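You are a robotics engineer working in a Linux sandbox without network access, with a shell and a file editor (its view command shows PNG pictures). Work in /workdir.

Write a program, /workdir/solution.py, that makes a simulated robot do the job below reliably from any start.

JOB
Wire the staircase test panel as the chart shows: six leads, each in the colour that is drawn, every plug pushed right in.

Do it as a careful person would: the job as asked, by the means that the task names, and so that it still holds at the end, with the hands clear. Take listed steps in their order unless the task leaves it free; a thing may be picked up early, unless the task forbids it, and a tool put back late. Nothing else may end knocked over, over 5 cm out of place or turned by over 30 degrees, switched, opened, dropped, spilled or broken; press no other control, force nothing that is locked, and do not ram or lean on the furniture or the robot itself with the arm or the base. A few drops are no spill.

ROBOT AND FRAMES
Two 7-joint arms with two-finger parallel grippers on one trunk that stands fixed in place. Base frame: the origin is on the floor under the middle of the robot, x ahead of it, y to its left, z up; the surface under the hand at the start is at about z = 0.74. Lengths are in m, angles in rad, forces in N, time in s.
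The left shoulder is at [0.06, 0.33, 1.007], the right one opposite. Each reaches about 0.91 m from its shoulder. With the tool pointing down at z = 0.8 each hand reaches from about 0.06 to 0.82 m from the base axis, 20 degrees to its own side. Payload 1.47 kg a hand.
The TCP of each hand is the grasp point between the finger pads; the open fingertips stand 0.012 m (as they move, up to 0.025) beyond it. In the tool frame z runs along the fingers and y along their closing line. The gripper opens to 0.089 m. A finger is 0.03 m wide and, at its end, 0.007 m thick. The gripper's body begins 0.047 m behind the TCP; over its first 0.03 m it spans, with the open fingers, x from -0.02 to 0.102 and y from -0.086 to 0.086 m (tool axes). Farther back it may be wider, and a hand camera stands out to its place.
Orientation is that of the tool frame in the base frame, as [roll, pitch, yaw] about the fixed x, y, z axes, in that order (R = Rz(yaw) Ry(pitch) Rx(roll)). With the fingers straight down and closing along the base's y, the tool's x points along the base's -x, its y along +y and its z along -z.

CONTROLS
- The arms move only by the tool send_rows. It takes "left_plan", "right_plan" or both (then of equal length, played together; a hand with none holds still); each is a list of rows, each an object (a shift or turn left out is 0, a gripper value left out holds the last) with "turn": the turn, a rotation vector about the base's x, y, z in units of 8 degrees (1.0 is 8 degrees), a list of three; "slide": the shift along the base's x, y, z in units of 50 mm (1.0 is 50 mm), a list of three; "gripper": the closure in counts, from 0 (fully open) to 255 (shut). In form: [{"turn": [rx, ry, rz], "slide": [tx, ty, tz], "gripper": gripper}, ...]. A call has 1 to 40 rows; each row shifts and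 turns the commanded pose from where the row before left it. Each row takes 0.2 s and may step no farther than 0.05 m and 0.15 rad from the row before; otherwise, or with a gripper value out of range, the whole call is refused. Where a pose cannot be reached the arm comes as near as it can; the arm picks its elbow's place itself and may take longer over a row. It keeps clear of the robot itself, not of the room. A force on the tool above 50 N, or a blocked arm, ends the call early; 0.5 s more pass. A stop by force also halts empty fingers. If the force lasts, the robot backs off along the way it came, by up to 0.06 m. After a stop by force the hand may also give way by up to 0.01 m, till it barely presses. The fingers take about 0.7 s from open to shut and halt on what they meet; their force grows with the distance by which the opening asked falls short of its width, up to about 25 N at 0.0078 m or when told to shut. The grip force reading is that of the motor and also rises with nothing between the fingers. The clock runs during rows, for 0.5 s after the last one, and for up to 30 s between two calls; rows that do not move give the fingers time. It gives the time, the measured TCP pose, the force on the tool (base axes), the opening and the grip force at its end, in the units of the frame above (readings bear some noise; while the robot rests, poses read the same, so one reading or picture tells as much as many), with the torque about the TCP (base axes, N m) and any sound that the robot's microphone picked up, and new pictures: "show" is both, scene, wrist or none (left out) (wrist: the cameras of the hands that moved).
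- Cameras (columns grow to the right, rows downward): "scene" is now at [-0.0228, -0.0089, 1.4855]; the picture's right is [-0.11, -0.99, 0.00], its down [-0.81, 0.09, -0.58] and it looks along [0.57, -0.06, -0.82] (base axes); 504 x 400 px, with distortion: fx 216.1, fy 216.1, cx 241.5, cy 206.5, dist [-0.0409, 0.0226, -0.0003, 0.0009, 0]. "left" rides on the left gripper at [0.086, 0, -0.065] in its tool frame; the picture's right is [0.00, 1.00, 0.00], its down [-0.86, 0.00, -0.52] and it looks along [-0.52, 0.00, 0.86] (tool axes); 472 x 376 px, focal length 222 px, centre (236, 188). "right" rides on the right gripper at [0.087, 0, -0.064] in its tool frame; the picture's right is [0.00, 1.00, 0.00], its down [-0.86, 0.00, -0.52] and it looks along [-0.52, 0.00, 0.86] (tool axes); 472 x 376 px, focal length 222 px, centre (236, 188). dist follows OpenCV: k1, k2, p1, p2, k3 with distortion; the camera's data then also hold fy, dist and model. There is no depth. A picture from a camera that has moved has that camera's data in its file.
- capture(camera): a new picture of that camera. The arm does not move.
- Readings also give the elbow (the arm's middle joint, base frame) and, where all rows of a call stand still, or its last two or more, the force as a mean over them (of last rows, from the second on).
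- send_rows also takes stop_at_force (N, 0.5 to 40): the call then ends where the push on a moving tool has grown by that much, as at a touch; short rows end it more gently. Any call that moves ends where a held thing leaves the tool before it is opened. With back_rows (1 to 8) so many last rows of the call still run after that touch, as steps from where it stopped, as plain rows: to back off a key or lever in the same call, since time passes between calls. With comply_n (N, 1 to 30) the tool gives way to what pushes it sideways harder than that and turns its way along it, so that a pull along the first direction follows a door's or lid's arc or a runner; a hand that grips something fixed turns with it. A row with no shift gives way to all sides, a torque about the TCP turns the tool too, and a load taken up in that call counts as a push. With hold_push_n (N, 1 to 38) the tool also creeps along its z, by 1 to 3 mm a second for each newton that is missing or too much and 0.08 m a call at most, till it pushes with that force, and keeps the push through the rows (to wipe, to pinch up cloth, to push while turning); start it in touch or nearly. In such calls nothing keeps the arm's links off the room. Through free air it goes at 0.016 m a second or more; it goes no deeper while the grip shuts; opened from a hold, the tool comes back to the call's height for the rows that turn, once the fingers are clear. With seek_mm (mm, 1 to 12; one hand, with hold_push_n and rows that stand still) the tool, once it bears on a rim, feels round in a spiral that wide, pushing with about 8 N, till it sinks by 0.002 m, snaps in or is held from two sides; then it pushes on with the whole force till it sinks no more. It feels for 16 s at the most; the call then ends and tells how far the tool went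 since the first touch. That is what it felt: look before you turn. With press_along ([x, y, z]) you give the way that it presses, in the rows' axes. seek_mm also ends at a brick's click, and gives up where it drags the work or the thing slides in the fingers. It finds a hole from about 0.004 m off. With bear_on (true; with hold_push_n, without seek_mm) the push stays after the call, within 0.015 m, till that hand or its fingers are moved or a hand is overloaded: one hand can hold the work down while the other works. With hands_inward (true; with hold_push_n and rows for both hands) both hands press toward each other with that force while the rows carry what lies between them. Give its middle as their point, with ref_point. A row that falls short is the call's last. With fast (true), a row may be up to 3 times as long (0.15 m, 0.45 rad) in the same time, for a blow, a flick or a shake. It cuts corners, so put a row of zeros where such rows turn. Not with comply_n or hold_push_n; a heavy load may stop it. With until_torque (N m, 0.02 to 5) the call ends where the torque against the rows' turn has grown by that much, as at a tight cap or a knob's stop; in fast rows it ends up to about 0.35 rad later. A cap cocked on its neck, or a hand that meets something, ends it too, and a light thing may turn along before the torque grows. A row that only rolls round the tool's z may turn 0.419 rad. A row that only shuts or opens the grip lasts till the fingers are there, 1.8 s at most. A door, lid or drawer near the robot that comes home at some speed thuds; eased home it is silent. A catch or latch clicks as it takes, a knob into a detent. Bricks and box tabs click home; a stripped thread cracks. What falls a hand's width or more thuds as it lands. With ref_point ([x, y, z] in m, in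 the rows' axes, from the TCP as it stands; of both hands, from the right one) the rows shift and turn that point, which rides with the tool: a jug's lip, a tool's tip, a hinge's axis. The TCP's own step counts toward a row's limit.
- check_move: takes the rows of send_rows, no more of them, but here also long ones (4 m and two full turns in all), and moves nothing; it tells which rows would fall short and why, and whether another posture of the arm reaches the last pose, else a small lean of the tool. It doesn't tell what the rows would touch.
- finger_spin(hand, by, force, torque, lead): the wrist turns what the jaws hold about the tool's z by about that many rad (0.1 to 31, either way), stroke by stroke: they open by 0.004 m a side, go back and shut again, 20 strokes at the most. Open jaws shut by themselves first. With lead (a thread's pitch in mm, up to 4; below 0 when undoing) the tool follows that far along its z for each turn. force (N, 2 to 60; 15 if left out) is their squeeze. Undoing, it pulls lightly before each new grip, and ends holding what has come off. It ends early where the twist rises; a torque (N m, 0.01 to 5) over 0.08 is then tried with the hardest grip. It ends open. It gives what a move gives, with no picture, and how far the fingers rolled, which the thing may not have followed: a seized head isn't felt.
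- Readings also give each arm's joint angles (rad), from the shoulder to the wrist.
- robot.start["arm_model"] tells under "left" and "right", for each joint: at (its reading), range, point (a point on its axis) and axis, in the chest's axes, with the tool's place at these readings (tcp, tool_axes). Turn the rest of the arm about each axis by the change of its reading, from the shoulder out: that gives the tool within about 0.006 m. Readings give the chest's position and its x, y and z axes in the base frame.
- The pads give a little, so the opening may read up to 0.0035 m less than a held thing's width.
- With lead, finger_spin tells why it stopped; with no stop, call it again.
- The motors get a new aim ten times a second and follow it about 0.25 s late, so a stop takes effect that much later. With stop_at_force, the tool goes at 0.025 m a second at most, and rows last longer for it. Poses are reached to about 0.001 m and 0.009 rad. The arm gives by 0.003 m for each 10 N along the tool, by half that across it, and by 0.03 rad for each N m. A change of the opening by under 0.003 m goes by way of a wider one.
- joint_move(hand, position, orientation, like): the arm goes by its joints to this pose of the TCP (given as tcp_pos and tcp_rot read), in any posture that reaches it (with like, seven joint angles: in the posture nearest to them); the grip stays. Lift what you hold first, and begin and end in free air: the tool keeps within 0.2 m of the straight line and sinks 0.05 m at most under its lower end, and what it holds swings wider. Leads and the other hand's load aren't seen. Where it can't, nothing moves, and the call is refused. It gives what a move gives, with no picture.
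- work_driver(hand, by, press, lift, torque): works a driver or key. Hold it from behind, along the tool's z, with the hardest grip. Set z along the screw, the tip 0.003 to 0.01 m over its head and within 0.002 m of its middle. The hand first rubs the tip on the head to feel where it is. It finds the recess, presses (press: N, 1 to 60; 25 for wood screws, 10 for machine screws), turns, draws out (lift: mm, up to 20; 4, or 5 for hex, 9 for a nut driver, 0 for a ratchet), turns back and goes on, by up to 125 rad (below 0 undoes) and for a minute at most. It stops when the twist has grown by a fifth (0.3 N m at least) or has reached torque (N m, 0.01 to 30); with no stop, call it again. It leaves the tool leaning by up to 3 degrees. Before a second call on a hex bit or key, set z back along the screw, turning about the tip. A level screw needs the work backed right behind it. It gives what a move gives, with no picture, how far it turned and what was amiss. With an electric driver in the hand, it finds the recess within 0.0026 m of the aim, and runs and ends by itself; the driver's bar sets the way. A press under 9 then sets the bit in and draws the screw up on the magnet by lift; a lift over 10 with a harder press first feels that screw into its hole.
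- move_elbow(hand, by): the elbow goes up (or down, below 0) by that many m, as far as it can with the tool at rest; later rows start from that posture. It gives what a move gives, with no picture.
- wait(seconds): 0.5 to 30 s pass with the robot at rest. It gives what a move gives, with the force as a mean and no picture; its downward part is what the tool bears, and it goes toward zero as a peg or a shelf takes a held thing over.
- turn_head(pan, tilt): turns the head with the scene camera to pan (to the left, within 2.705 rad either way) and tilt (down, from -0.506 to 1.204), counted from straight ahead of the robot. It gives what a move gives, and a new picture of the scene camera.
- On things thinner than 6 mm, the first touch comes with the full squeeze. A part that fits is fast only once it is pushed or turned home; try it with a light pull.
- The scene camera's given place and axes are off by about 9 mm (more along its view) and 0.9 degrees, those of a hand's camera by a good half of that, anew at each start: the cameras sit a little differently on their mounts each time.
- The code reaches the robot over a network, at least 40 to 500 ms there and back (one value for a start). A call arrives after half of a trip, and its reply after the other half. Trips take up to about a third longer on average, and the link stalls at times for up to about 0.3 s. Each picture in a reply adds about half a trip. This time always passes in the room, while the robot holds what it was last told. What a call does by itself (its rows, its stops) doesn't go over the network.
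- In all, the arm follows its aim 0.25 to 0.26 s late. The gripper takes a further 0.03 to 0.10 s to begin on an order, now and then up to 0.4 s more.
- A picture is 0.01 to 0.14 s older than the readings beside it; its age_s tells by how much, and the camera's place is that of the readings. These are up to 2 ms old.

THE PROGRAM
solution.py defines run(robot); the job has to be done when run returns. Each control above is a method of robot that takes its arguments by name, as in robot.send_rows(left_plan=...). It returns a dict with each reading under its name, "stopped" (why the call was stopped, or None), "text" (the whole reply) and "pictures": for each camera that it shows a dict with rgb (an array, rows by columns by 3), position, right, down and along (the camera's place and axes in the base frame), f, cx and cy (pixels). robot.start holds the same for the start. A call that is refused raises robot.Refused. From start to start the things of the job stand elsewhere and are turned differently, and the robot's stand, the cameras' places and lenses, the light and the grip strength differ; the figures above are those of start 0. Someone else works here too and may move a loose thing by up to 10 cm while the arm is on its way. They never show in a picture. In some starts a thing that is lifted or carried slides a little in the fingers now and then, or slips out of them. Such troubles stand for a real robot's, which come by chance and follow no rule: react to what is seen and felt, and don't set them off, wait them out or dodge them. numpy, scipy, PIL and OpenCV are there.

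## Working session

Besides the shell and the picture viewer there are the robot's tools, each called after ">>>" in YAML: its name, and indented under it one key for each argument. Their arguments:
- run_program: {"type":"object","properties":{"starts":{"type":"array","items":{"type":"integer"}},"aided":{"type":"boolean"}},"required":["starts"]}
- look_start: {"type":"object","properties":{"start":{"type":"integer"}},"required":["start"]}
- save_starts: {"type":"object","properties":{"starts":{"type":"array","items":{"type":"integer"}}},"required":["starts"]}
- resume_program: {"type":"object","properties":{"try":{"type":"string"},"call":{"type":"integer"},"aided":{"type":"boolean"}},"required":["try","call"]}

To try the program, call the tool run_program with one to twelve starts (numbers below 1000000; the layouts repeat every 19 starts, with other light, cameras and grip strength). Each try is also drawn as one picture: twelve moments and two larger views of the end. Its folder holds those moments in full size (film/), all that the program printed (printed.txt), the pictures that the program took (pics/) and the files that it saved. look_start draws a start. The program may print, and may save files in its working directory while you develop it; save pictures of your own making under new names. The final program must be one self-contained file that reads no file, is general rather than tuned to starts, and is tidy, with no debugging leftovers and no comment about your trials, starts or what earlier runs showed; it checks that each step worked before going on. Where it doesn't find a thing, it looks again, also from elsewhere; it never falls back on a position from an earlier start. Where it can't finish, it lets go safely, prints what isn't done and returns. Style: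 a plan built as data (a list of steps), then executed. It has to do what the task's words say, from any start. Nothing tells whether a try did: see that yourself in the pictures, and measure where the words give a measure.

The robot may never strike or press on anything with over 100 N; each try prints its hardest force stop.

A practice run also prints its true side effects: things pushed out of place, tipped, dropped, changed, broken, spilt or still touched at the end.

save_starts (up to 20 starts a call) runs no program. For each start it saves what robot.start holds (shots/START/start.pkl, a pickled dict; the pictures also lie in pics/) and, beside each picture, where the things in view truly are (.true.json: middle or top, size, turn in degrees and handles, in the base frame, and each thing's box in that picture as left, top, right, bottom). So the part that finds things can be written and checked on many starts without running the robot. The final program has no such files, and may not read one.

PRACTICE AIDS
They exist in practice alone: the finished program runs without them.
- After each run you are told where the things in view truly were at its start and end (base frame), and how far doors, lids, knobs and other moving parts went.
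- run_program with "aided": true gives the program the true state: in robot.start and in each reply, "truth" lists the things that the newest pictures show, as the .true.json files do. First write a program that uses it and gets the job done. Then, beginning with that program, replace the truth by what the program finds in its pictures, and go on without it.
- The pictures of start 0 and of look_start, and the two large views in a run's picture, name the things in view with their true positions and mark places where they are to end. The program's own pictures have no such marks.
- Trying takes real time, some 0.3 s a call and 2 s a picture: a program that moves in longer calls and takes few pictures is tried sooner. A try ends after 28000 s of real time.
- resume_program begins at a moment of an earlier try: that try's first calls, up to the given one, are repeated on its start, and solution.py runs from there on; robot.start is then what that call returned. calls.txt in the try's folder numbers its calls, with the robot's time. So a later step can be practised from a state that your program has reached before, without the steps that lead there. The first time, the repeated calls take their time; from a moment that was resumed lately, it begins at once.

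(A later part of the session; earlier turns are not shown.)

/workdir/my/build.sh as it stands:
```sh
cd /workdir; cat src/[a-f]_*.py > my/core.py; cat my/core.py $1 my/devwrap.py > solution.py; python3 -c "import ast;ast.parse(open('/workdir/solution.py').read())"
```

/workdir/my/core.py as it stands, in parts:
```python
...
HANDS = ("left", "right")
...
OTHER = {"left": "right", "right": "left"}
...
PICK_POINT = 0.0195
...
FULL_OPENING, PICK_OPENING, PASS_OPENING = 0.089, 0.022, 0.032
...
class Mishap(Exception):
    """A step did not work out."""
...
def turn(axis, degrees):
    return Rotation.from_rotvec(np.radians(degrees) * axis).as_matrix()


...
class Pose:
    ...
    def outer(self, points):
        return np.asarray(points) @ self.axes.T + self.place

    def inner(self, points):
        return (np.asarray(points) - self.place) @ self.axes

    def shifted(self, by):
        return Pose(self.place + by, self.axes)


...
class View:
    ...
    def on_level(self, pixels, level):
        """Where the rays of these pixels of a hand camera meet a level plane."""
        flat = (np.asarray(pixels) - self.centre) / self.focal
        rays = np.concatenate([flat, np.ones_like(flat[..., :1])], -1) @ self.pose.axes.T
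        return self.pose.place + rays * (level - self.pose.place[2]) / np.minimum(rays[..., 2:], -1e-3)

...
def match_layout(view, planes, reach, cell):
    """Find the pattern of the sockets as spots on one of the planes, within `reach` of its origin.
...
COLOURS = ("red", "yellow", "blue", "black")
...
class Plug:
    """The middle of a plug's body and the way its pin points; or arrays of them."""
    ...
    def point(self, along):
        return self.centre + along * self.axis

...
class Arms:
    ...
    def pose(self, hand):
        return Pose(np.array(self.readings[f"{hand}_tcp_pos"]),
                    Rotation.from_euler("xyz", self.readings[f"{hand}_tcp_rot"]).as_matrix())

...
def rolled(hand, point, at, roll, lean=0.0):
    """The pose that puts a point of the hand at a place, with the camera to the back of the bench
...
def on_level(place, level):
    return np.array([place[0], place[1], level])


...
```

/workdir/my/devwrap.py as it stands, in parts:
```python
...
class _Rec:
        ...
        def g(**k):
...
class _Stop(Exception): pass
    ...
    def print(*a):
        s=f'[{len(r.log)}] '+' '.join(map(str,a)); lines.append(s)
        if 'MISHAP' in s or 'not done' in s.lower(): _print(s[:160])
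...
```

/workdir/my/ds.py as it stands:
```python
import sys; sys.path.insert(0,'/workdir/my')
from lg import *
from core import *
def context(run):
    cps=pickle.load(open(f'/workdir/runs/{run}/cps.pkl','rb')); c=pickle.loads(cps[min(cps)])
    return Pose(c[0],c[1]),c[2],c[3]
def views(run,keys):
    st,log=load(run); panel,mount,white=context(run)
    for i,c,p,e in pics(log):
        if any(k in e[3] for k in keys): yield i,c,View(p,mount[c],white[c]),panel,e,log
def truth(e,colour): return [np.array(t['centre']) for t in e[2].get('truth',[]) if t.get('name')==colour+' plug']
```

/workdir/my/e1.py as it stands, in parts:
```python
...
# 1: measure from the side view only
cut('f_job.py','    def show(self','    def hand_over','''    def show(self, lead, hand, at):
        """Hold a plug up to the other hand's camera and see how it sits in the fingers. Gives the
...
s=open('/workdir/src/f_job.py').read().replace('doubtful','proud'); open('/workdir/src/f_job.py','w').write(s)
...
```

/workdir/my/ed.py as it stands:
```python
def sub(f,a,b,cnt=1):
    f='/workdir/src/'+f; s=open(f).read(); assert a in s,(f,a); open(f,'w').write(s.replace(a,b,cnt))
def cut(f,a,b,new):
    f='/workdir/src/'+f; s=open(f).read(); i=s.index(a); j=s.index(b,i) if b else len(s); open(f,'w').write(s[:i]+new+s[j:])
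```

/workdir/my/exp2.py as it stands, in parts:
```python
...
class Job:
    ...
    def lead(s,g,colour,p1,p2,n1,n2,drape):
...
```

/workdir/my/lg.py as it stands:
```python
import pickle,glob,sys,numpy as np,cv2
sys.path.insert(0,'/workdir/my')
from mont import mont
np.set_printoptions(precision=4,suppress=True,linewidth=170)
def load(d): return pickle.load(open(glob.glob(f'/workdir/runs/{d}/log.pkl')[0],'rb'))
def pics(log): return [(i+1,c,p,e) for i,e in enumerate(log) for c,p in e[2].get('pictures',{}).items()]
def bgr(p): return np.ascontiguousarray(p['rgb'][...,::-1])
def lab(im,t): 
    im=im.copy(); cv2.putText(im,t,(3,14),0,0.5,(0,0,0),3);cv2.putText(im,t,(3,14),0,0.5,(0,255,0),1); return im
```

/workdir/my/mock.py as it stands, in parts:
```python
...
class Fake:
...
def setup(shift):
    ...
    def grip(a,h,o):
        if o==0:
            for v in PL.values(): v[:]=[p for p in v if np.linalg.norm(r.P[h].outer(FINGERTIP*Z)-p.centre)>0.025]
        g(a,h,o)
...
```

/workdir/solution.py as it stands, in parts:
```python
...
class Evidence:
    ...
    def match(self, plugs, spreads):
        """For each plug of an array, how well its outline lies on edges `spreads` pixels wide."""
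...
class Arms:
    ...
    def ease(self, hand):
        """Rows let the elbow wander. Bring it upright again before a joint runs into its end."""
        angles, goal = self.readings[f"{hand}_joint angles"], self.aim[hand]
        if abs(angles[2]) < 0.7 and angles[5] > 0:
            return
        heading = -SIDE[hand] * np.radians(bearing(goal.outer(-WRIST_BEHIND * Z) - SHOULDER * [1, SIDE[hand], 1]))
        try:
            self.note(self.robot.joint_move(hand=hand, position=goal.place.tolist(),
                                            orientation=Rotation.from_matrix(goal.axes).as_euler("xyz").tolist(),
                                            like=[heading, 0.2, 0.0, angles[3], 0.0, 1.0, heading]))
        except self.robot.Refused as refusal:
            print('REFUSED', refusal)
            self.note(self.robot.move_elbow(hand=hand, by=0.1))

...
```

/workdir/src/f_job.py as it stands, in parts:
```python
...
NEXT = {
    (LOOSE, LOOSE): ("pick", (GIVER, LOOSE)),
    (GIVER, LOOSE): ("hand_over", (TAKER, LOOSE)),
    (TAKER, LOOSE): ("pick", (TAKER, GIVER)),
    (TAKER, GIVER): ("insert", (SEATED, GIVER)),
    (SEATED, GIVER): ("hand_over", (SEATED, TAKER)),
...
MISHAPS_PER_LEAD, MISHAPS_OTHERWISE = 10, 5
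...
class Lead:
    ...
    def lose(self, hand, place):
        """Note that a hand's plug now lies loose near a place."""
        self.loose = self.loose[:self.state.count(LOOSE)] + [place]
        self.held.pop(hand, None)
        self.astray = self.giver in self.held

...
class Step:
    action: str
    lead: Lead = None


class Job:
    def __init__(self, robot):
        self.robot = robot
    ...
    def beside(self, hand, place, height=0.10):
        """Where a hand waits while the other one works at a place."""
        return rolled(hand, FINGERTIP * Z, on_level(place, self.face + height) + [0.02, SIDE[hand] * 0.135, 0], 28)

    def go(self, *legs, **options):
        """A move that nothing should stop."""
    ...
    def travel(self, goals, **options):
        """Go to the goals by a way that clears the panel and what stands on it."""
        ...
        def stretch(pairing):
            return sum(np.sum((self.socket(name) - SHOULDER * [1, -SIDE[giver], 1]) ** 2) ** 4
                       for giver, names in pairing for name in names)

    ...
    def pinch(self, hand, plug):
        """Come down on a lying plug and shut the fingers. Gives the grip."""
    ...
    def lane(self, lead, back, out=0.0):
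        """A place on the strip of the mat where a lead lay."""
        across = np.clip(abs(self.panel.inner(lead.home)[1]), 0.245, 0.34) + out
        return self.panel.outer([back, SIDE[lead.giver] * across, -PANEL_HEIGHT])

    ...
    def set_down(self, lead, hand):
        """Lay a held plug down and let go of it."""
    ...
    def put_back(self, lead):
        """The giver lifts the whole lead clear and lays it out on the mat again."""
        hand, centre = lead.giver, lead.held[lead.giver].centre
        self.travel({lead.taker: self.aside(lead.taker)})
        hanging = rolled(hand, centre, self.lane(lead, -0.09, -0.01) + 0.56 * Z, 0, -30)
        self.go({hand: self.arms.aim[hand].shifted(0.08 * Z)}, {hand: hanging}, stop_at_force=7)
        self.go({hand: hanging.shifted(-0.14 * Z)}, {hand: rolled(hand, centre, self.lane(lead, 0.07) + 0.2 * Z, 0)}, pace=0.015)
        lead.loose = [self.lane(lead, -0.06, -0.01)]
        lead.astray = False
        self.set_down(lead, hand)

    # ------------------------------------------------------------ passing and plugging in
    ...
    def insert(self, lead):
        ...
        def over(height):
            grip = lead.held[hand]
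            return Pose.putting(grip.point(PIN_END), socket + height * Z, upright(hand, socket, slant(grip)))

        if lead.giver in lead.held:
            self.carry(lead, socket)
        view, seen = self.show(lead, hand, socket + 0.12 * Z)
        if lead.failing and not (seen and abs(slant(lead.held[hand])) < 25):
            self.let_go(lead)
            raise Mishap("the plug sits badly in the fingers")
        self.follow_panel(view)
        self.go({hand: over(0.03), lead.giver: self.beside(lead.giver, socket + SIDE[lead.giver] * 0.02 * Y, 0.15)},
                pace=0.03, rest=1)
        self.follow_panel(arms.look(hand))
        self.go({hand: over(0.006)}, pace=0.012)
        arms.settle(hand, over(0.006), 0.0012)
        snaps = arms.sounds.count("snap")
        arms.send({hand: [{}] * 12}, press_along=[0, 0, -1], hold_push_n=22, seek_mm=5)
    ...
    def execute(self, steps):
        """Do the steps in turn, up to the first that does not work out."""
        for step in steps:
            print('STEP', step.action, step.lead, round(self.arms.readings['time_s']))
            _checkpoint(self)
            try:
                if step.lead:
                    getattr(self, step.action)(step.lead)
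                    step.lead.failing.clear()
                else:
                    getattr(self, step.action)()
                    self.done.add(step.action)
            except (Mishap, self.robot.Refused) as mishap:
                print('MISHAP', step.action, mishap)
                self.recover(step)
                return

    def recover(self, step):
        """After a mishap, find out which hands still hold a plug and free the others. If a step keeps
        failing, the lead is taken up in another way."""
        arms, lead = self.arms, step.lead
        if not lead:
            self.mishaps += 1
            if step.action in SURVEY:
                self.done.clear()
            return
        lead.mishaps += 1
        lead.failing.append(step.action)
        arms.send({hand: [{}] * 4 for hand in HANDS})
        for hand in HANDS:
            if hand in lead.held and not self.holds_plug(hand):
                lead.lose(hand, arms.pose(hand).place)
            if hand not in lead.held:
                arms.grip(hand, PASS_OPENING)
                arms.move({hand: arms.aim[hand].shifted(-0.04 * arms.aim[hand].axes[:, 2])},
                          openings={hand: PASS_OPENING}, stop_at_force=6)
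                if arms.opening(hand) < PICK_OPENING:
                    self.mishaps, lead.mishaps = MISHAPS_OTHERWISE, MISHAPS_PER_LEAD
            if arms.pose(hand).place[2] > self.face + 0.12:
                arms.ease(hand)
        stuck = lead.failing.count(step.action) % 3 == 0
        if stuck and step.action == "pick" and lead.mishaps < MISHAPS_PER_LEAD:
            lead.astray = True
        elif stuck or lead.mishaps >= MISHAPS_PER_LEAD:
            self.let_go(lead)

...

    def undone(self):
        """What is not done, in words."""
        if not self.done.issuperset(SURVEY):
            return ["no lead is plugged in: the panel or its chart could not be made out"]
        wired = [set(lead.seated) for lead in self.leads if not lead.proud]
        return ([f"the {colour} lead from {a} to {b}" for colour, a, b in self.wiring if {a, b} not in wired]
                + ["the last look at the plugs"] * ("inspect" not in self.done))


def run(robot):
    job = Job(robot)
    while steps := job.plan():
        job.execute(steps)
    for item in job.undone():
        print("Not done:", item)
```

```bash
cd /workdir/my && export OMP_NUM_THREADS=1 OPENBLAS_NUM_THREADS=1 && cat > t21.py <<'E'
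from ds import *
import glob,re,collections
ims=[]
for d in sorted(glob.glob(f'/workdir/runs/{sys.argv[1]}_*')):
    run=d.split('/')[-1]; st,log=load(run); out=open(d+'/out.txt').read()
    snd=collections.Counter(e[2].get('heard') for e in log if e[2].get('heard'))
    F=[(max(np.linalg.norm(e[2][h+'_force']) for h in HANDS),i,'/'.join(e[3][:2])) for i,e in enumerate(log) if 'left_force' in e[2]]
    M=np.array([[float(x) for x in re.findall(r'-?\d+\.\d*',l.split('measure')[1])] for l in out.splitlines() if 'measure' in l])
    P=np.array([[float(x) for x in re.findall(r'-?\d+\.\d*',l.split('push')[1])[:3]] for l in out.splitlines() if ' push ' in l])
    V=[(v,panel,e) for i,c,v,panel,e,_ in views(run,('inspect',))]; panel=V[0][1]
    bl={tuple((panel.inner(t)*1e3).round().astype(int).tolist()) for v in V for t in truth(v[2],'black')}
    print(run,dict(snd),'F',[(round(f),i,w) for f,i,w in sorted(F)[-2:]],'match',M[:,-1].min(),'dev',np.abs(M[:,:4]).max(0),'push',len(P),np.abs(P[:,:2]).max(0),'black',bl, re.findall(r'cal .*',out)[0][-20:-12],re.findall(r'panel 0\.\d\d',out))
    ims.append(lab(bgr(V[0][0].picture)[::-1,::-1][120:330,:].copy(),run))
cv2.imwrite('m.png',np.vstack([np.hstack(ims[i:i+2]) for i in range(0,len(ims)-1,2)]))
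E
timeout 500 python t21.py 017
```

```text
017_start100 {'snap': 12} F [(3, 122, 'hand_over/grip'), (4, 161, 'pick/pinch')] match 0.48 dev [ 3.4  0.   3.4 16.1] push 12 [1.4 1.2] black set() ] 0.0601 ['panel 0.56']
017_start115 {'snap': 12} F [(3, 71, 'hand_over/grip'), (27, 237, 'insert/send')] match 0.46 dev [ 2.7  0.   4.2 14. ] push 13 [1.6 1.5] black set()  0.06421 ['panel 0.55']
017_start116 {'snap': 12} F [(4, 244, 'pick/pinch'), (4, 96, 'hand_over/grip')] match 0.46 dev [ 2.8  0.   3.4 15.5] push 12 [1.1 0.8] black set() ] 0.0635 ['panel 0.56']
017_start117 {'snap': 12} F [(4, 159, 'pick/pinch'), (4, 72, 'pick/pinch')] match 0.48 dev [ 2.9  0.   3.6 15.2] push 12 [2.  1.4] black set()  0.05801 ['panel 0.56']
017_start118 {'snap': 12} F [(3, 144, 'hand_over/grip'), (6, 176, 'pick/pinch')] match 0.57 dev [ 2.5  0.   2.8 15.2] push 12 [1.7 0.7] black set()  0.04819 ['panel 0.56']
017_start139 {'snap': 12} F [(11, 93, 'insert/send'), (27, 94, 'insert/send')] match 0.41 dev [ 3.9  0.   3.5 17.1] push 13 [2.  0.7] black set() 0.041506 ['panel 0.57']
017_start143 {'snap': 12} F [(5, 161, 'pick/pinch'), (27, 109, 'insert/send')] match 0.54 dev [ 3.8  0.   3.8 16.5] push 13 [2.  1.7] black set()  0.06203 ['panel 0.56']
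017_start150 {'snap': 12} F [(4, 178, 'pick/pinch'), (4, 256, 'pick/pinch')] match 0.58 dev [ 2.4  0.   3.2 18.1] push 12 [1.3 0.7] black set()  0.05678 ['panel 0.57']
```

View /workdir/runs/017_start116/film.png

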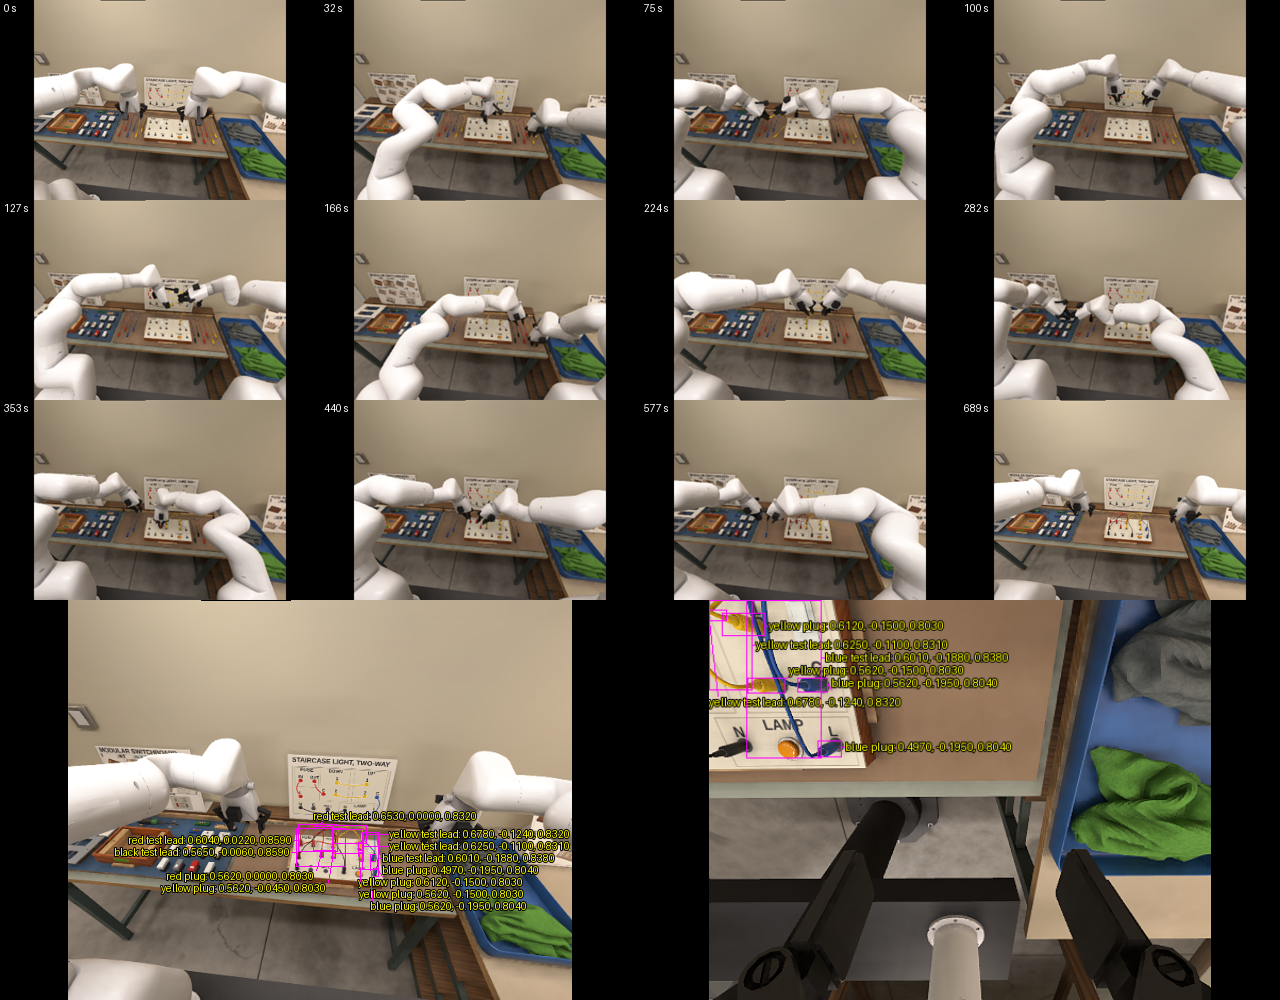

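View /workdir/my/m.png

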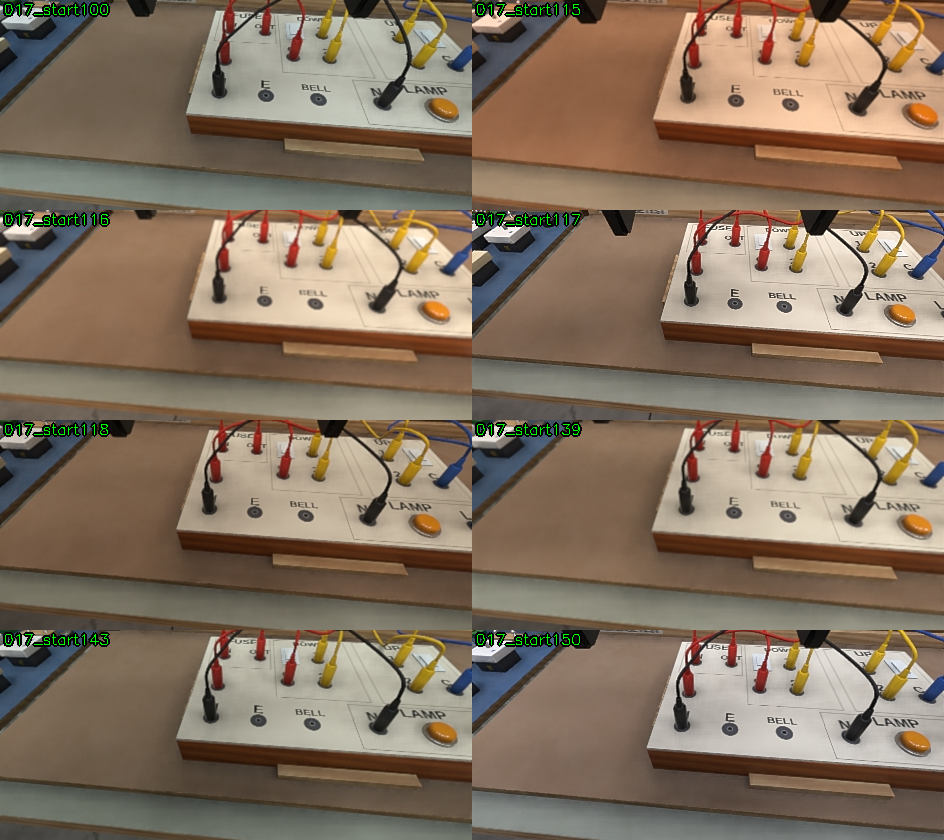

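```bash
cd /workdir && sed -n 75,140p src/b_panel.py; cat src/c_chart.py; for r in 115 139 143; do grep -B3 -A1 ' push .* None ' runs/017_start$r/out.txt | grep -v follow | sed 's/  */ /g' | cut -c1-130; done
```

```text
def socket_centre(view, grey, guess):
    """The middle of the dark disc of a socket near `guess`, or None if its rim is not in plain view."""
    angles = np.linspace(0, 2 * np.pi, 40, endpoint=False)
    spokes = np.stack([np.cos(angles), np.sin(angles), 0 * angles], -1)
    radii = np.arange(0.0045, 0.0135, 0.0002)
    centre = guess
    for slack in (0.002, 0.0008, 0.0004):
        profiles = view.sample(grey, centre + spokes[:, None] * radii[:, None])
        if np.isnan(profiles).any():
            return None
        dark, light = np.median(profiles[:, :8]), np.median(profiles[:, -8:])
        level = (dark + light) / 2
        rising = (profiles[:, :-1] < level) & (profiles[:, 1:] >= level)
        rows = np.flatnonzero(rising.any(1))
        if dark > 0.8 * light or len(rows) < 24:
            return None
        first = rising[rows].argmax(1)
        before, after = profiles[rows, first], profiles[rows, first + 1]
        excess = radii[first] + 0.0002 * (level - before) / (after - before) - SOCKET_RADIUS
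        terms = np.c_[spokes[rows, :2], np.ones(len(rows))]
        weights = np.ones(len(rows))
        for _ in range(6):
            fit = np.linalg.lstsq(terms * weights[:, None], excess * weights, rcond=None)[0]
            weights = 1 / (1 + ((terms @ fit - excess) / slack) ** 2)
        centre = centre + [fit[0], fit[1], 0.0]
    return centre if (weights > 0.5).sum() >= 29 and abs(fit[2]) < 0.0007 else None


def socket_pixels(view, panel):
    """The pixels of the sockets in plain view, by their index in the layout."""
    grey = view.rgb.mean(-1)
    centres = [socket_centre(view, grey, guess) for guess in panel.outer(LAYOUT)]
    return {i: view.project(centre) for i, centre in enumerate(centres) if centre is not None}


def calibrate(sightings, panel):
    """Fit the panel's pose and both cameras' mounts to sightings (hand, picture, socket pixels).
    Gives these and the typical misfit in pixels."""
    def unpack(v):
        return Pose(v[:3], turn(Z, np.degrees(v[3]))), dict(zip(HANDS, v[4:].reshape(2, 6)))

    def misfit(v):
        pose, mounts = unpack(v)
        parts = [View(picture, mounts[hand]).project(pose.outer(LAYOUT[list(pixels)])) - list(pixels.values())
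                 for hand, picture, pixels in sightings]
        return np.r_[np.concatenate(parts).ravel(), 15 * v[4:]]

    start = np.r_[panel.place, np.radians(bearing(panel.axes[:, 0])), np.zeros(12)]
    fit = least_squares(misfit, least_squares(misfit, start).x, loss="soft_l1", f_scale=0.2)
    return *unpack(fit.x), float(np.median(np.abs(fit.fun)))


def face_colour(view, panel):
    """The tint of the panel's white face in this view."""
    xs, ys = (np.linspace(-0.9, 0.9, 30) * half for half in PANEL_HALF)
    colours = view.sample(view.rgb, panel.outer(xs[:, None, None] * X + ys[None, :, None] * Y))
    colour = np.nanpercentile(colours.reshape(-1, 3), 60, axis=0)
    return colour / colour.mean()


# ---------------------------------------------------------------- colours and the chart

def ramp(value, low, high):
    return np.clip((value - low) / (high - low), 0, 1)


def likeness(rgb, colour):
    """From 0 to 1, how much each pixel looks like this colour."""
    red, green, blue = np.moveaxis(rgb, -1, 0)
    top = rgb.max(-1) + 8
    if colour == "red":
        return ramp((red - green) / top, 0.25, 0.6) * ramp((green - blue) / top, 0.2, 0.08)
    if colour == "yellow":
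        return ramp((np.minimum(red, green) - blue) / top, 0.2, 0.5) * ramp(green / top, 0.45, 0.6)
    if colour == "blue":
        return ramp((blue - red) / top, 0.05, 0.5) * ramp((blue - green) / top, 0.1, 0.3)
    return ramp(rgb.mean(-1), 135, 95) * ramp((red - blue) / top, 0.3, 0.15) * ramp((blue - red) / top, 0.45, 0.3)


COLOURS = ("red", "yellow", "blue", "black")


def chart_picture(view, panel, cell):
    """The chart behind the panel, seen square on, and the pixels of its sockets; None if not found."""
    planes = [Pose(panel.outer([back, 0, 0.1]), panel.axes @ turn(Z, yaw) @ turn(Y, -slope))
              for back in np.arange(0.16, 0.4, 0.015) for slope in (65, 75, 85) for yaw in (-8, 0, 8)]
    match, chart = match_layout(view, planes, (0.1, 0.15), 0.003)
    if match < 0.35:
        return None
    half = np.ceil((PANEL_HALF + 0.01) / cell)
    xs, ys = (np.arange(-n, n + 1) * cell for n in half)
    flat = view.sample(view.rgb, chart.outer(xs[:, None, None] * X + ys[None, :, None] * Y), 0.0)
    flat *= 200 / np.percentile(flat.reshape(-1, 3), 60, axis=0)
    depth = cv2.distanceTransform((flat.min(-1) < 130).astype(np.uint8), cv2.DIST_L2, 5)
    depth = cv2.GaussianBlur(depth, (0, 0), 0.002 / cell)
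    near = int(0.012 / cell)
    dots = []
    for corner in np.rint(LAYOUT[:, :2] / cell + half - near).astype(int):
        patch = depth[corner[0]:corner[0] + 2 * near + 1, corner[1]:corner[1] + 2 * near + 1]
        if patch.max() * cell < 0.003:
            return None
        dots.append(corner + np.unravel_index(patch.argmax(), patch.shape))
    return flat, np.array(dots)


def read_chart(view, panel):
    """The leads that the chart draws, each as (colour, socket, socket)."""
    cell = 0.001
    found = chart_picture(view, panel, cell)
    if found is None:
        return []
    flat, dots = found
    along = np.linspace(0, 1, 80)[None, :, None]
    bulges = np.linspace(-0.3, 0.3, 121)[:, None, None] * 4 * along * (1 - along)
    arcs = []
    for colour in COLOURS:
        filled = cv2.blur(likeness(flat, colour), (7, 7))[dots[:, 0], dots[:, 1]] > 0.5
        ink = 200 - flat.max(-1) if colour == "black" else np.ptp(flat, axis=-1)
        ink = cv2.dilate(ink, np.ones((3, 3), np.uint8))
        for a, b in itertools.combinations(np.flatnonzero(filled), 2):
            chord = dots[b] - dots[a]
            curves = dots[a] + along * chord + bulges * [-chord[1], chord[0]]
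            drawn = cv2.remap(ink, curves[..., ::-1].astype(np.float32), None, cv2.INTER_LINEAR)
            arcs.append((np.percentile(drawn, 8, axis=1).max() / ink[tuple(dots[a])], colour, a, b))
    names, used, wiring = list(SOCKETS), set(), []
    for strength, colour, a, b in sorted(arcs, reverse=True):
        if strength > 0.2 and not used & {a, b}:
            used |= {a, b}
            wiring.append((colour, names[a], names[b]))
    return wiring

[233] measure left [-1.6 0. -2.6] 7.5 0.73
[237] push [ 0.9 -1.5 -10.3] [-0.6, -0.4, -0.2] None stopped in row 12 (left hand): it sank and bears again, or is held from two s
[238] push [ 0.5 -1.1 -15.1] [-2.4, 1.4, 26.6] snap None
[89] measure left [-0.4 0. -1.7] -0.3 0.71
[94] push [ 2. 0.3 -14.6] [-2.7, 1.8, 10.5] None None
[95] push [ 1. 0.5 -17.2] [-1.9, 1.2, 26.5] snap None
[105] measure left [-0.8 0. -2.5] 0.9 0.73
[109] push [ 2. 1.7 -10.5] [-0.9, -1.2, 0.5] None stopped in row 12 (left hand): it sank and bears again, or is held from two side
[110] push [ 1.1 0.3 -16.1] [-2.3, 0.2, 26.9] snap None
```

```bash
cd /workdir/my && export OMP_NUM_THREADS=1 OPENBLAS_NUM_THREADS=1 && python - <<'E'
from ed import *
sub('f_job.py','''            self.let_go(lead)
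            raise Mishap("the plug sits badly in the fingers")''','''            self.set_down(lead, hand)
            raise Mishap("the plug sits badly in the fingers")''')
cut('f_job.py','        stuck = lead.failing.count','    def undone','''        holding = [hand for hand in (lead.taker, lead.giver) if hand in lead.held]
        stuck = lead.failing.count(step.action) % 3 == 0
        if lead.mishaps >= MISHAPS_PER_LEAD:
            self.let_go(lead, holding)
        elif stuck and step.action == "pick":
            lead.astray = True
        elif stuck:
            self.let_go(lead, holding[:1])

    def let_go(self, lead, hands):
        for hand in hands:
            try:
                self.set_down(lead, hand)
            except (Mishap, self.robot.Refused):
                self.arms.grip(hand, PASS_OPENING)
                if hand in lead.held:
                    lead.lose(hand, self.arms.pose(hand).place)

''')
E
cd .. && sh my/build.sh && cd my && cat > fuzz.py <<'E'
import mock,random,collections,traceback
from mock import *
class NoKin:
    def __init__(s,*a): pass
    def ik(s,p,a,q): return q,0
mock.Kin=NoKin
Fake.swivel=lambda s,h:(0,np.zeros(3)); Fake.arms_gap=lambda s:1; Fake.where=lambda s:''
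Fake.joint_move=lambda s,**k:s.reply({})
rep=Fake.reply; res=collections.Counter(); acts=collections.Counter()
for seed in range(int(sys.argv[1])):
    R=random.Random(seed); p=R.choice([0.003,0.01,0.03,0.1])
    r,PL=setup((0,0)); panel=C.match_layout()[1]; out=[]; J=[None]
    C.print=lambda *a: out.append(a)
    C._checkpoint=lambda j:J.__setitem__(0,j)
    def reply(s,k):
        assert s.n<6000
        for h in HANDS:
            if s.w[h]==0.012 and R.random()<p: s.w[h]=0.0
        o=rep(s,k)
        if R.random()<p/2: o['stopped']='force'
        if R.random()<4*p: o['heard']=None
        return o
    Fake.reply=reply
    ly=C.lying_plugs
    def lying(e,pn):
        if not J[0].leads or R.random()<0.3: return ly(e,pn)
        l=[l for l in J[0].leads if l.colour==e.colour and l.state in NEXT and l.mishaps<10]
        return [Plug(on_level(c,0.758),turn(Z,R.gauss(0,30))@-X,0.8) for c in l[0].loose if R.random()>p] if l else ly(e,pn)
    C.lying_plugs=lying
    C.free_stretches=lambda *a:[Plug(panel.outer([0,R.choice([-.26,.26]),-0.035]),-X)]*(R.random()<0.8)
    C.fit_plug=lambda ev,g,*a,**k: Plug(g.centre,g.axis,0.8 if R.random()>3*p else 0.1)
    C.standing_plug=lambda e,s,m: s if R.random()>p else R.choice([None,Plug(s.centre+0.005*Z,s.axis)])
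    try:
        C.run(r); nd=[a for a in out if a[0]=='Not done:']
        res[p,'undone' if nd else 'ok',any(l.held for l in J[0].leads),min(r.P[h].place[2] for h in HANDS)>0.88]+=1
        acts.update(a[1] for a in out if a[0]=='STEP')
    except Exception: res['crash']+=1; print(seed,traceback.format_exc()[-700:]) if res['crash']<3 else 0
for k in sorted(res,key=str): print(k,res[k])
print(acts)
E
time timeout 550 python fuzz.py 200
```

```text
(0.003, 'ok', False, np.True_) 53
(0.01, 'ok', False, np.True_) 54
(0.03, 'ok', False, np.True_) 32
(0.03, 'undone', False, np.True_) 10
(0.1, 'undone', False, np.True_) 51
Counter({'pick': 4902, 'hand_over': 3283, 'insert': 2937, 'put_back': 484, 'gather': 316, 'inspect': 266, 'find_panel': 245, 'read_chart': 244, 'unplug': 241, 'calibrate': 238, 'find_leads': 206})
real	1m37.984s
user	1m36.042s
sys	0m0.172s
```

```bash
cd /workdir/my && export OMP_NUM_THREADS=1 OPENBLAS_NUM_THREADS=1 && cat > grid.py <<'E'
from mock import *
for x in (-0.1,-0.05,0.05,0.1,0.15):
  for y in (-0.05,0,0.1,0.15):
    r,_=setup((x,y)); out=[]; C.print=lambda *a: out.append(a); C.standing_plug=lambda e,s,m:s
    C.run(r)
    print((x,y),'reach',round(max(r.worst.values()),3),'short',{h:{x[0] for x in r.Q[h] if x[2]>0.004} for h in HANDS if any(x[2]>0.004 for x in r.Q[h])},[a[1:] for a in out if a[0] in('MISHAP','Not done:')][:2],flush=True)
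E
timeout 550 python grid.py | cut -c1-250
```

```text
(-0.1, -0.05) reach 0.614 short {} []
(-0.1, 0) reach 0.613 short {} []
(-0.1, 0.1) reach 0.545 short {} []
(-0.1, 0.15) reach 0.556 short {} []
(-0.05, -0.05) reach 0.617 short {} []
(-0.05, 0) reach 0.606 short {} []
(-0.05, 0.1) reach 0.571 short {} []
(-0.05, 0.15) reach 0.578 short {} []
(0.05, -0.05) reach 0.661 short {'left': {'pick/pinch', 'insert/carry', 'insert/grip', 'inspect', 'pick/pinch/grip', 'hand_over', 'inspect/stand_clear', 'insert/show', 'pick/locate/look_down', 'insert/withdraw', 'insert', 'hand_over/grip', 'hand_over
(0.05, 0) reach 0.629 short {} []
(0.05, 0.1) reach 0.612 short {} []
(0.05, 0.15) reach 0.618 short {} []
(0.1, -0.05) reach 0.692 short {'left': {'insert/grip', 'pick/pinch', 'insert/carry', 'inspect', 'pick/pinch/grip', 'hand_over', 'inspect/stand_clear', 'insert/show', 'pick/locate/look_down', 'insert/withdraw', 'insert', 'hand_over/grip', 'hand_over/
(0.1, 0) reach 0.656 short {'left': {'insert/withdraw'}} []
(0.1, 0.1) reach 0.626 short {} []
(0.1, 0.15) reach 0.649 short {'right': {'insert/grip', 'pick/pinch', 'insert/carry', 'inspect', 'pick/pinch/grip', 'hand_over', 'inspect/stand_clear', 'insert/show', 'insert/withdraw', 'insert', 'pick/locate/look_down', 'hand_over/grip', 'hand_over/
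(0.15, -0.05) reach 0.726 short {'left': {'hand_over/show', 'pick/pinch', 'insert/carry', 'insert/grip', 'inspect', 'calibrate', 'pick/pinch/grip', 'hand_over', 'inspect/stand_clear', 'insert/show', 'pick/locate/look_down', 'insert', 'insert/withdraw
(0.15, 0) reach 0.691 short {'left': {'hand_over/show', 'pick/pinch', 'insert/carry', 'insert/grip', 'inspect', 'calibrate', 'pick/pinch/grip', 'hand_over', 'inspect/stand_clear', 'insert/show', 'pick/locate/look_down', 'insert', 'insert/withdraw', '
(0.15, 0.1) reach 0.659 short {'right': {'insert/withdraw'}} []
(0.15, 0.15) reach 0.688 short {'right': {'insert/grip', 'insert/withdraw', 'insert'}} []
```

```bash
cd /workdir/my && python - <<'E'
from ed import *
sub('f_job.py','''    action: str
    lead: Lead = None
''','''    action: str
    lead: Lead = None

    def __str__(self):
        return self.action.replace("_", " ") + (f" ({self.lead})" if self.lead else "")
''')
sub('f_job.py','''                print('MISHAP', step.action, mishap)
''','''                print('MISHAP', step.action, mishap)
                print(f"Planning anew after {step}: {mishap}")
''')
E
cat > final.py <<'E'
import glob,re,ast
s=''.join(open(f).read() for f in sorted(glob.glob('/workdir/src/[a-f]_*.py')))
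L=[l for l in s.split('\n') if not re.match(r'\s*(_checkpoint\(|print\((?!"Not done|f"Planning))',l)]
s='\n'.join(L).replace('Refused as refusal:','Refused:')
s=re.sub(r'\n{4,}','\n\n\n',s); s=re.sub(r'\n+(# -----)',r'\n\n\n\1',s).rstrip()+'\n'
open('/workdir/solution.py','w').write(s)
t=ast.parse(s); words=re.findall(r'\w+',s)
names=[n.name for n in ast.walk(t) if isinstance(n,(ast.FunctionDef,ast.ClassDef))]+[n.id for n in ast.walk(t) if isinstance(n,ast.Name) and isinstance(n.ctx,ast.Store)]
print('unused',{n for n in names if words.count(n)==1},'lines',s.count('\n'))
for i,l in enumerate(s.split('\n')):
    if len(l)>120 or 'print' in l: print(i+1,len(l),l.strip())
E
python final.py; python -m pyflakes ../solution.py 2>&1 | head
```

```text
unused {'run'} lines 1300
895 122 if all(sum(len(plugs) == 2 for plugs in found[colour].values()) >= len(wanted[colour]) for colour in COLOURS):
904 129 for giver, names in min((list(zip(givers, order)) for order in itertools.permutations(wanted[colour])), key=stretch):
1009 46 whose print looks like black cable."""
1059 128 grip = self.pinch(hand, min(stretches, key=lambda stretch: abs(np.linalg.norm(stretch.point(PICK_POINT) - end) - 0.06)))
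1097 129 self.go({hand: hanging.shifted(-0.14 * Z)}, {hand: rolled(hand, centre, self.lane(lead, 0.07) + 0.2 * Z, 0)}, pace=0.015)
1203 128 self.travel({hand: grasp.shifted(0.08 * Z - 0.02 * axes[:, 0]), lead.taker: self.beside(lead.taker, plug.centre, 0.15)},
1241 62 print(f"Planning anew after {step}: {mishap}")
1300 32 print("Not done:", item)
python3.13: No module named pyflakes
```

```bash
cd /workdir/my && export OMP_NUM_THREADS=1 OPENBLAS_NUM_THREADS=1 && python - <<'E'
from ed import *
sub('f_job.py','''            if all(sum(len(plugs) == 2 for plugs in found[colour].values()) >= len(wanted[colour]) for colour in COLOURS):
''','''            if all(sum(len(plugs) == 2 for plugs in sides.values()) >= len(wanted[colour])
                   for colour, sides in found.items()):
''')
sub('f_job.py','''            for giver, names in min((list(zip(givers, order)) for order in itertools.permutations(wanted[colour])), key=stretch):
''','''            pairings = [list(zip(givers, order)) for order in itertools.permutations(wanted[colour])]
            for giver, names in min(pairings, key=stretch):
''')
sub('f_job.py','''        grip = self.pinch(hand, min(stretches, key=lambda stretch: abs(np.linalg.norm(stretch.point(PICK_POINT) - end) - 0.06)))
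''','''        near_end = min(stretches, key=lambda stretch: abs(np.linalg.norm(stretch.point(PICK_POINT) - end) - 0.06))
        grip = self.pinch(hand, near_end)
''')
sub('f_job.py','''        self.go({hand: hanging.shifted(-0.14 * Z)}, {hand: rolled(hand, centre, self.lane(lead, 0.07) + 0.2 * Z, 0)}, pace=0.015)
''','''        laid_out = rolled(hand, centre, self.lane(lead, 0.07) + 0.2 * Z, 0)
        self.go({hand: hanging.shifted(-0.14 * Z)}, {hand: laid_out}, pace=0.015)
''')
sub('f_job.py','''        self.travel({hand: grasp.shifted(0.08 * Z - 0.02 * axes[:, 0]), lead.taker: self.beside(lead.taker, plug.centre, 0.15)},
                    openings={hand: PASS_OPENING})
''','''        self.travel({hand: grasp.shifted(0.08 * Z - 0.02 * axes[:, 0]),
                     OTHER[hand]: self.beside(OTHER[hand], plug.centre, 0.15)}, openings={hand: PASS_OPENING})
''')
E
cd .. && sh my/build.sh && cd my && timeout 300 python mock.py 2>&1 | grep -v '^    ' | cut -c1-260
```

```text
[('the yellow lead from UP 1 to DOWN 1', 'left'), ('the yellow lead from DOWN 2 to UP 2', 'right'), ('the red lead from FUSE OUT to DOWN C', 'left'), ('the red lead from FUSE IN to L', 'right'), ('the black lead from N to LAMP N', 'right'), ('the blue lead fro
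MISHAP inspect not every plug is right in
(0, 0) 542 226 63 {'pick/locate/look_down': np.float64(0.619)}
{'read_chart': 2, 'calibrate': 27, 'find_leads': 1, 'pick/locate/look_down': 40, 'pick/pinch': 37, 'pick/pinch/grip': 11, 'hand_over/show': 24, 'hand_over': 68, 'hand_over/grip': 22, 'insert/carry': 21, 'insert/show': 33, 'insert': 77, 'insert/grip': 12, 'inse
{'pick/pinch': 37, 'pick/pinch/grip': 41, 'hand_over/show': 32, 'hand_over': 7, 'hand_over/grip': 7, 'insert/show': 14, 'insert': 26, 'insert/grip': 49, 'insert/withdraw': 47, 'unplug': 28, 'unplug/grip': 30}
  left resets 8 max|q| [1.6 1.  1.3 2.8 1.4 1.3 2.4] min j6 0.33 calibrate 7 swivel -36.0 25.0 short set()
  right resets 8 max|q| [1.4 1.1 1.2 2.9 1.6 1.6 2.7] min j6 0.17 hand_over 83 swivel -42.0 11.0 short set()
MISHAP inspect not every plug is right in
(-0.05, 0) 541 226 63 {}
{'pick/pinch': 37, 'pick/pinch/grip': 41, 'hand_over/show': 32, 'hand_over': 7, 'hand_over/grip': 7, 'insert/show': 14, 'insert': 26, 'insert/grip': 49, 'insert/withdraw': 47, 'unplug': 28, 'unplug/grip': 30}
  left resets 8 max|q| [1.4 1.  1.2 2.9 1.4 1.4 2.4] min j6 0.25 hand_over 50 swivel -58.0 22.0 short set()
  right resets 8 max|q| [1.4 1.5 1.2 3.  1.7 1.7 2.6] min j6 0.36 hand_over 83 swivel -55.0 19.0 short set()
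MISHAP inspect not every plug is right in
(0.1, 0.05) 528 226 63 {'pick/locate/look_down': np.float64(0.621), 'hand_over/show': np.float64(0.618), 'insert/withdraw': np.float64(0.625)}
{'pick/pinch': 37, 'pick/pinch/grip': 41, 'hand_over/show': 32, 'hand_over': 7, 'hand_over/grip': 7, 'insert/show': 14, 'insert': 26, 'insert/grip': 49, 'insert/withdraw': 47, 'unplug': 28, 'unplug/grip': 30}
  left resets 3 max|q| [1.4 1.  0.9 2.6 1.3 1.5 2.6] min j6 0.41 calibrate 8 swivel -18.0 23.0 short set()
  right resets 3 max|q| [1.5 0.9 1.  2.6 1.3 1.6 2.8] min j6 0.43 calibrate 3 swivel -21.0 22.0 short set()
```

```bash
cd /workdir && rm -rf my/src_bak5 && cp -r src my/src_bak5 && python my/final.py && python -c "
import importlib.util as u;s=u.spec_from_file_location('s','solution.py');m=u.module_from_spec(s);import sys;sys.modules['s']=m;s.loader.exec_module(m);print(m.run)" && cp solution.py my/final_v1.py && md5sum solution.py && python -c "print([s%19 for s in [1001,2502,4003,7777,12345,23456,34567,45678,56789,67890,271828,314159]])"
```

```text
unused {'run'} lines 1304
1011 46 whose print looks like black cable."""
1245 62 print(f"Planning anew after {step}: {mishap}")
1304 32 print("Not done:", item)
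<function run at 0x7ff15db262a0>
cb92b615c527e6e5a5bfae4394151fd3  solution.py
[13, 13, 13, 6, 14, 10, 6, 2, 17, 3, 14, 13]
```

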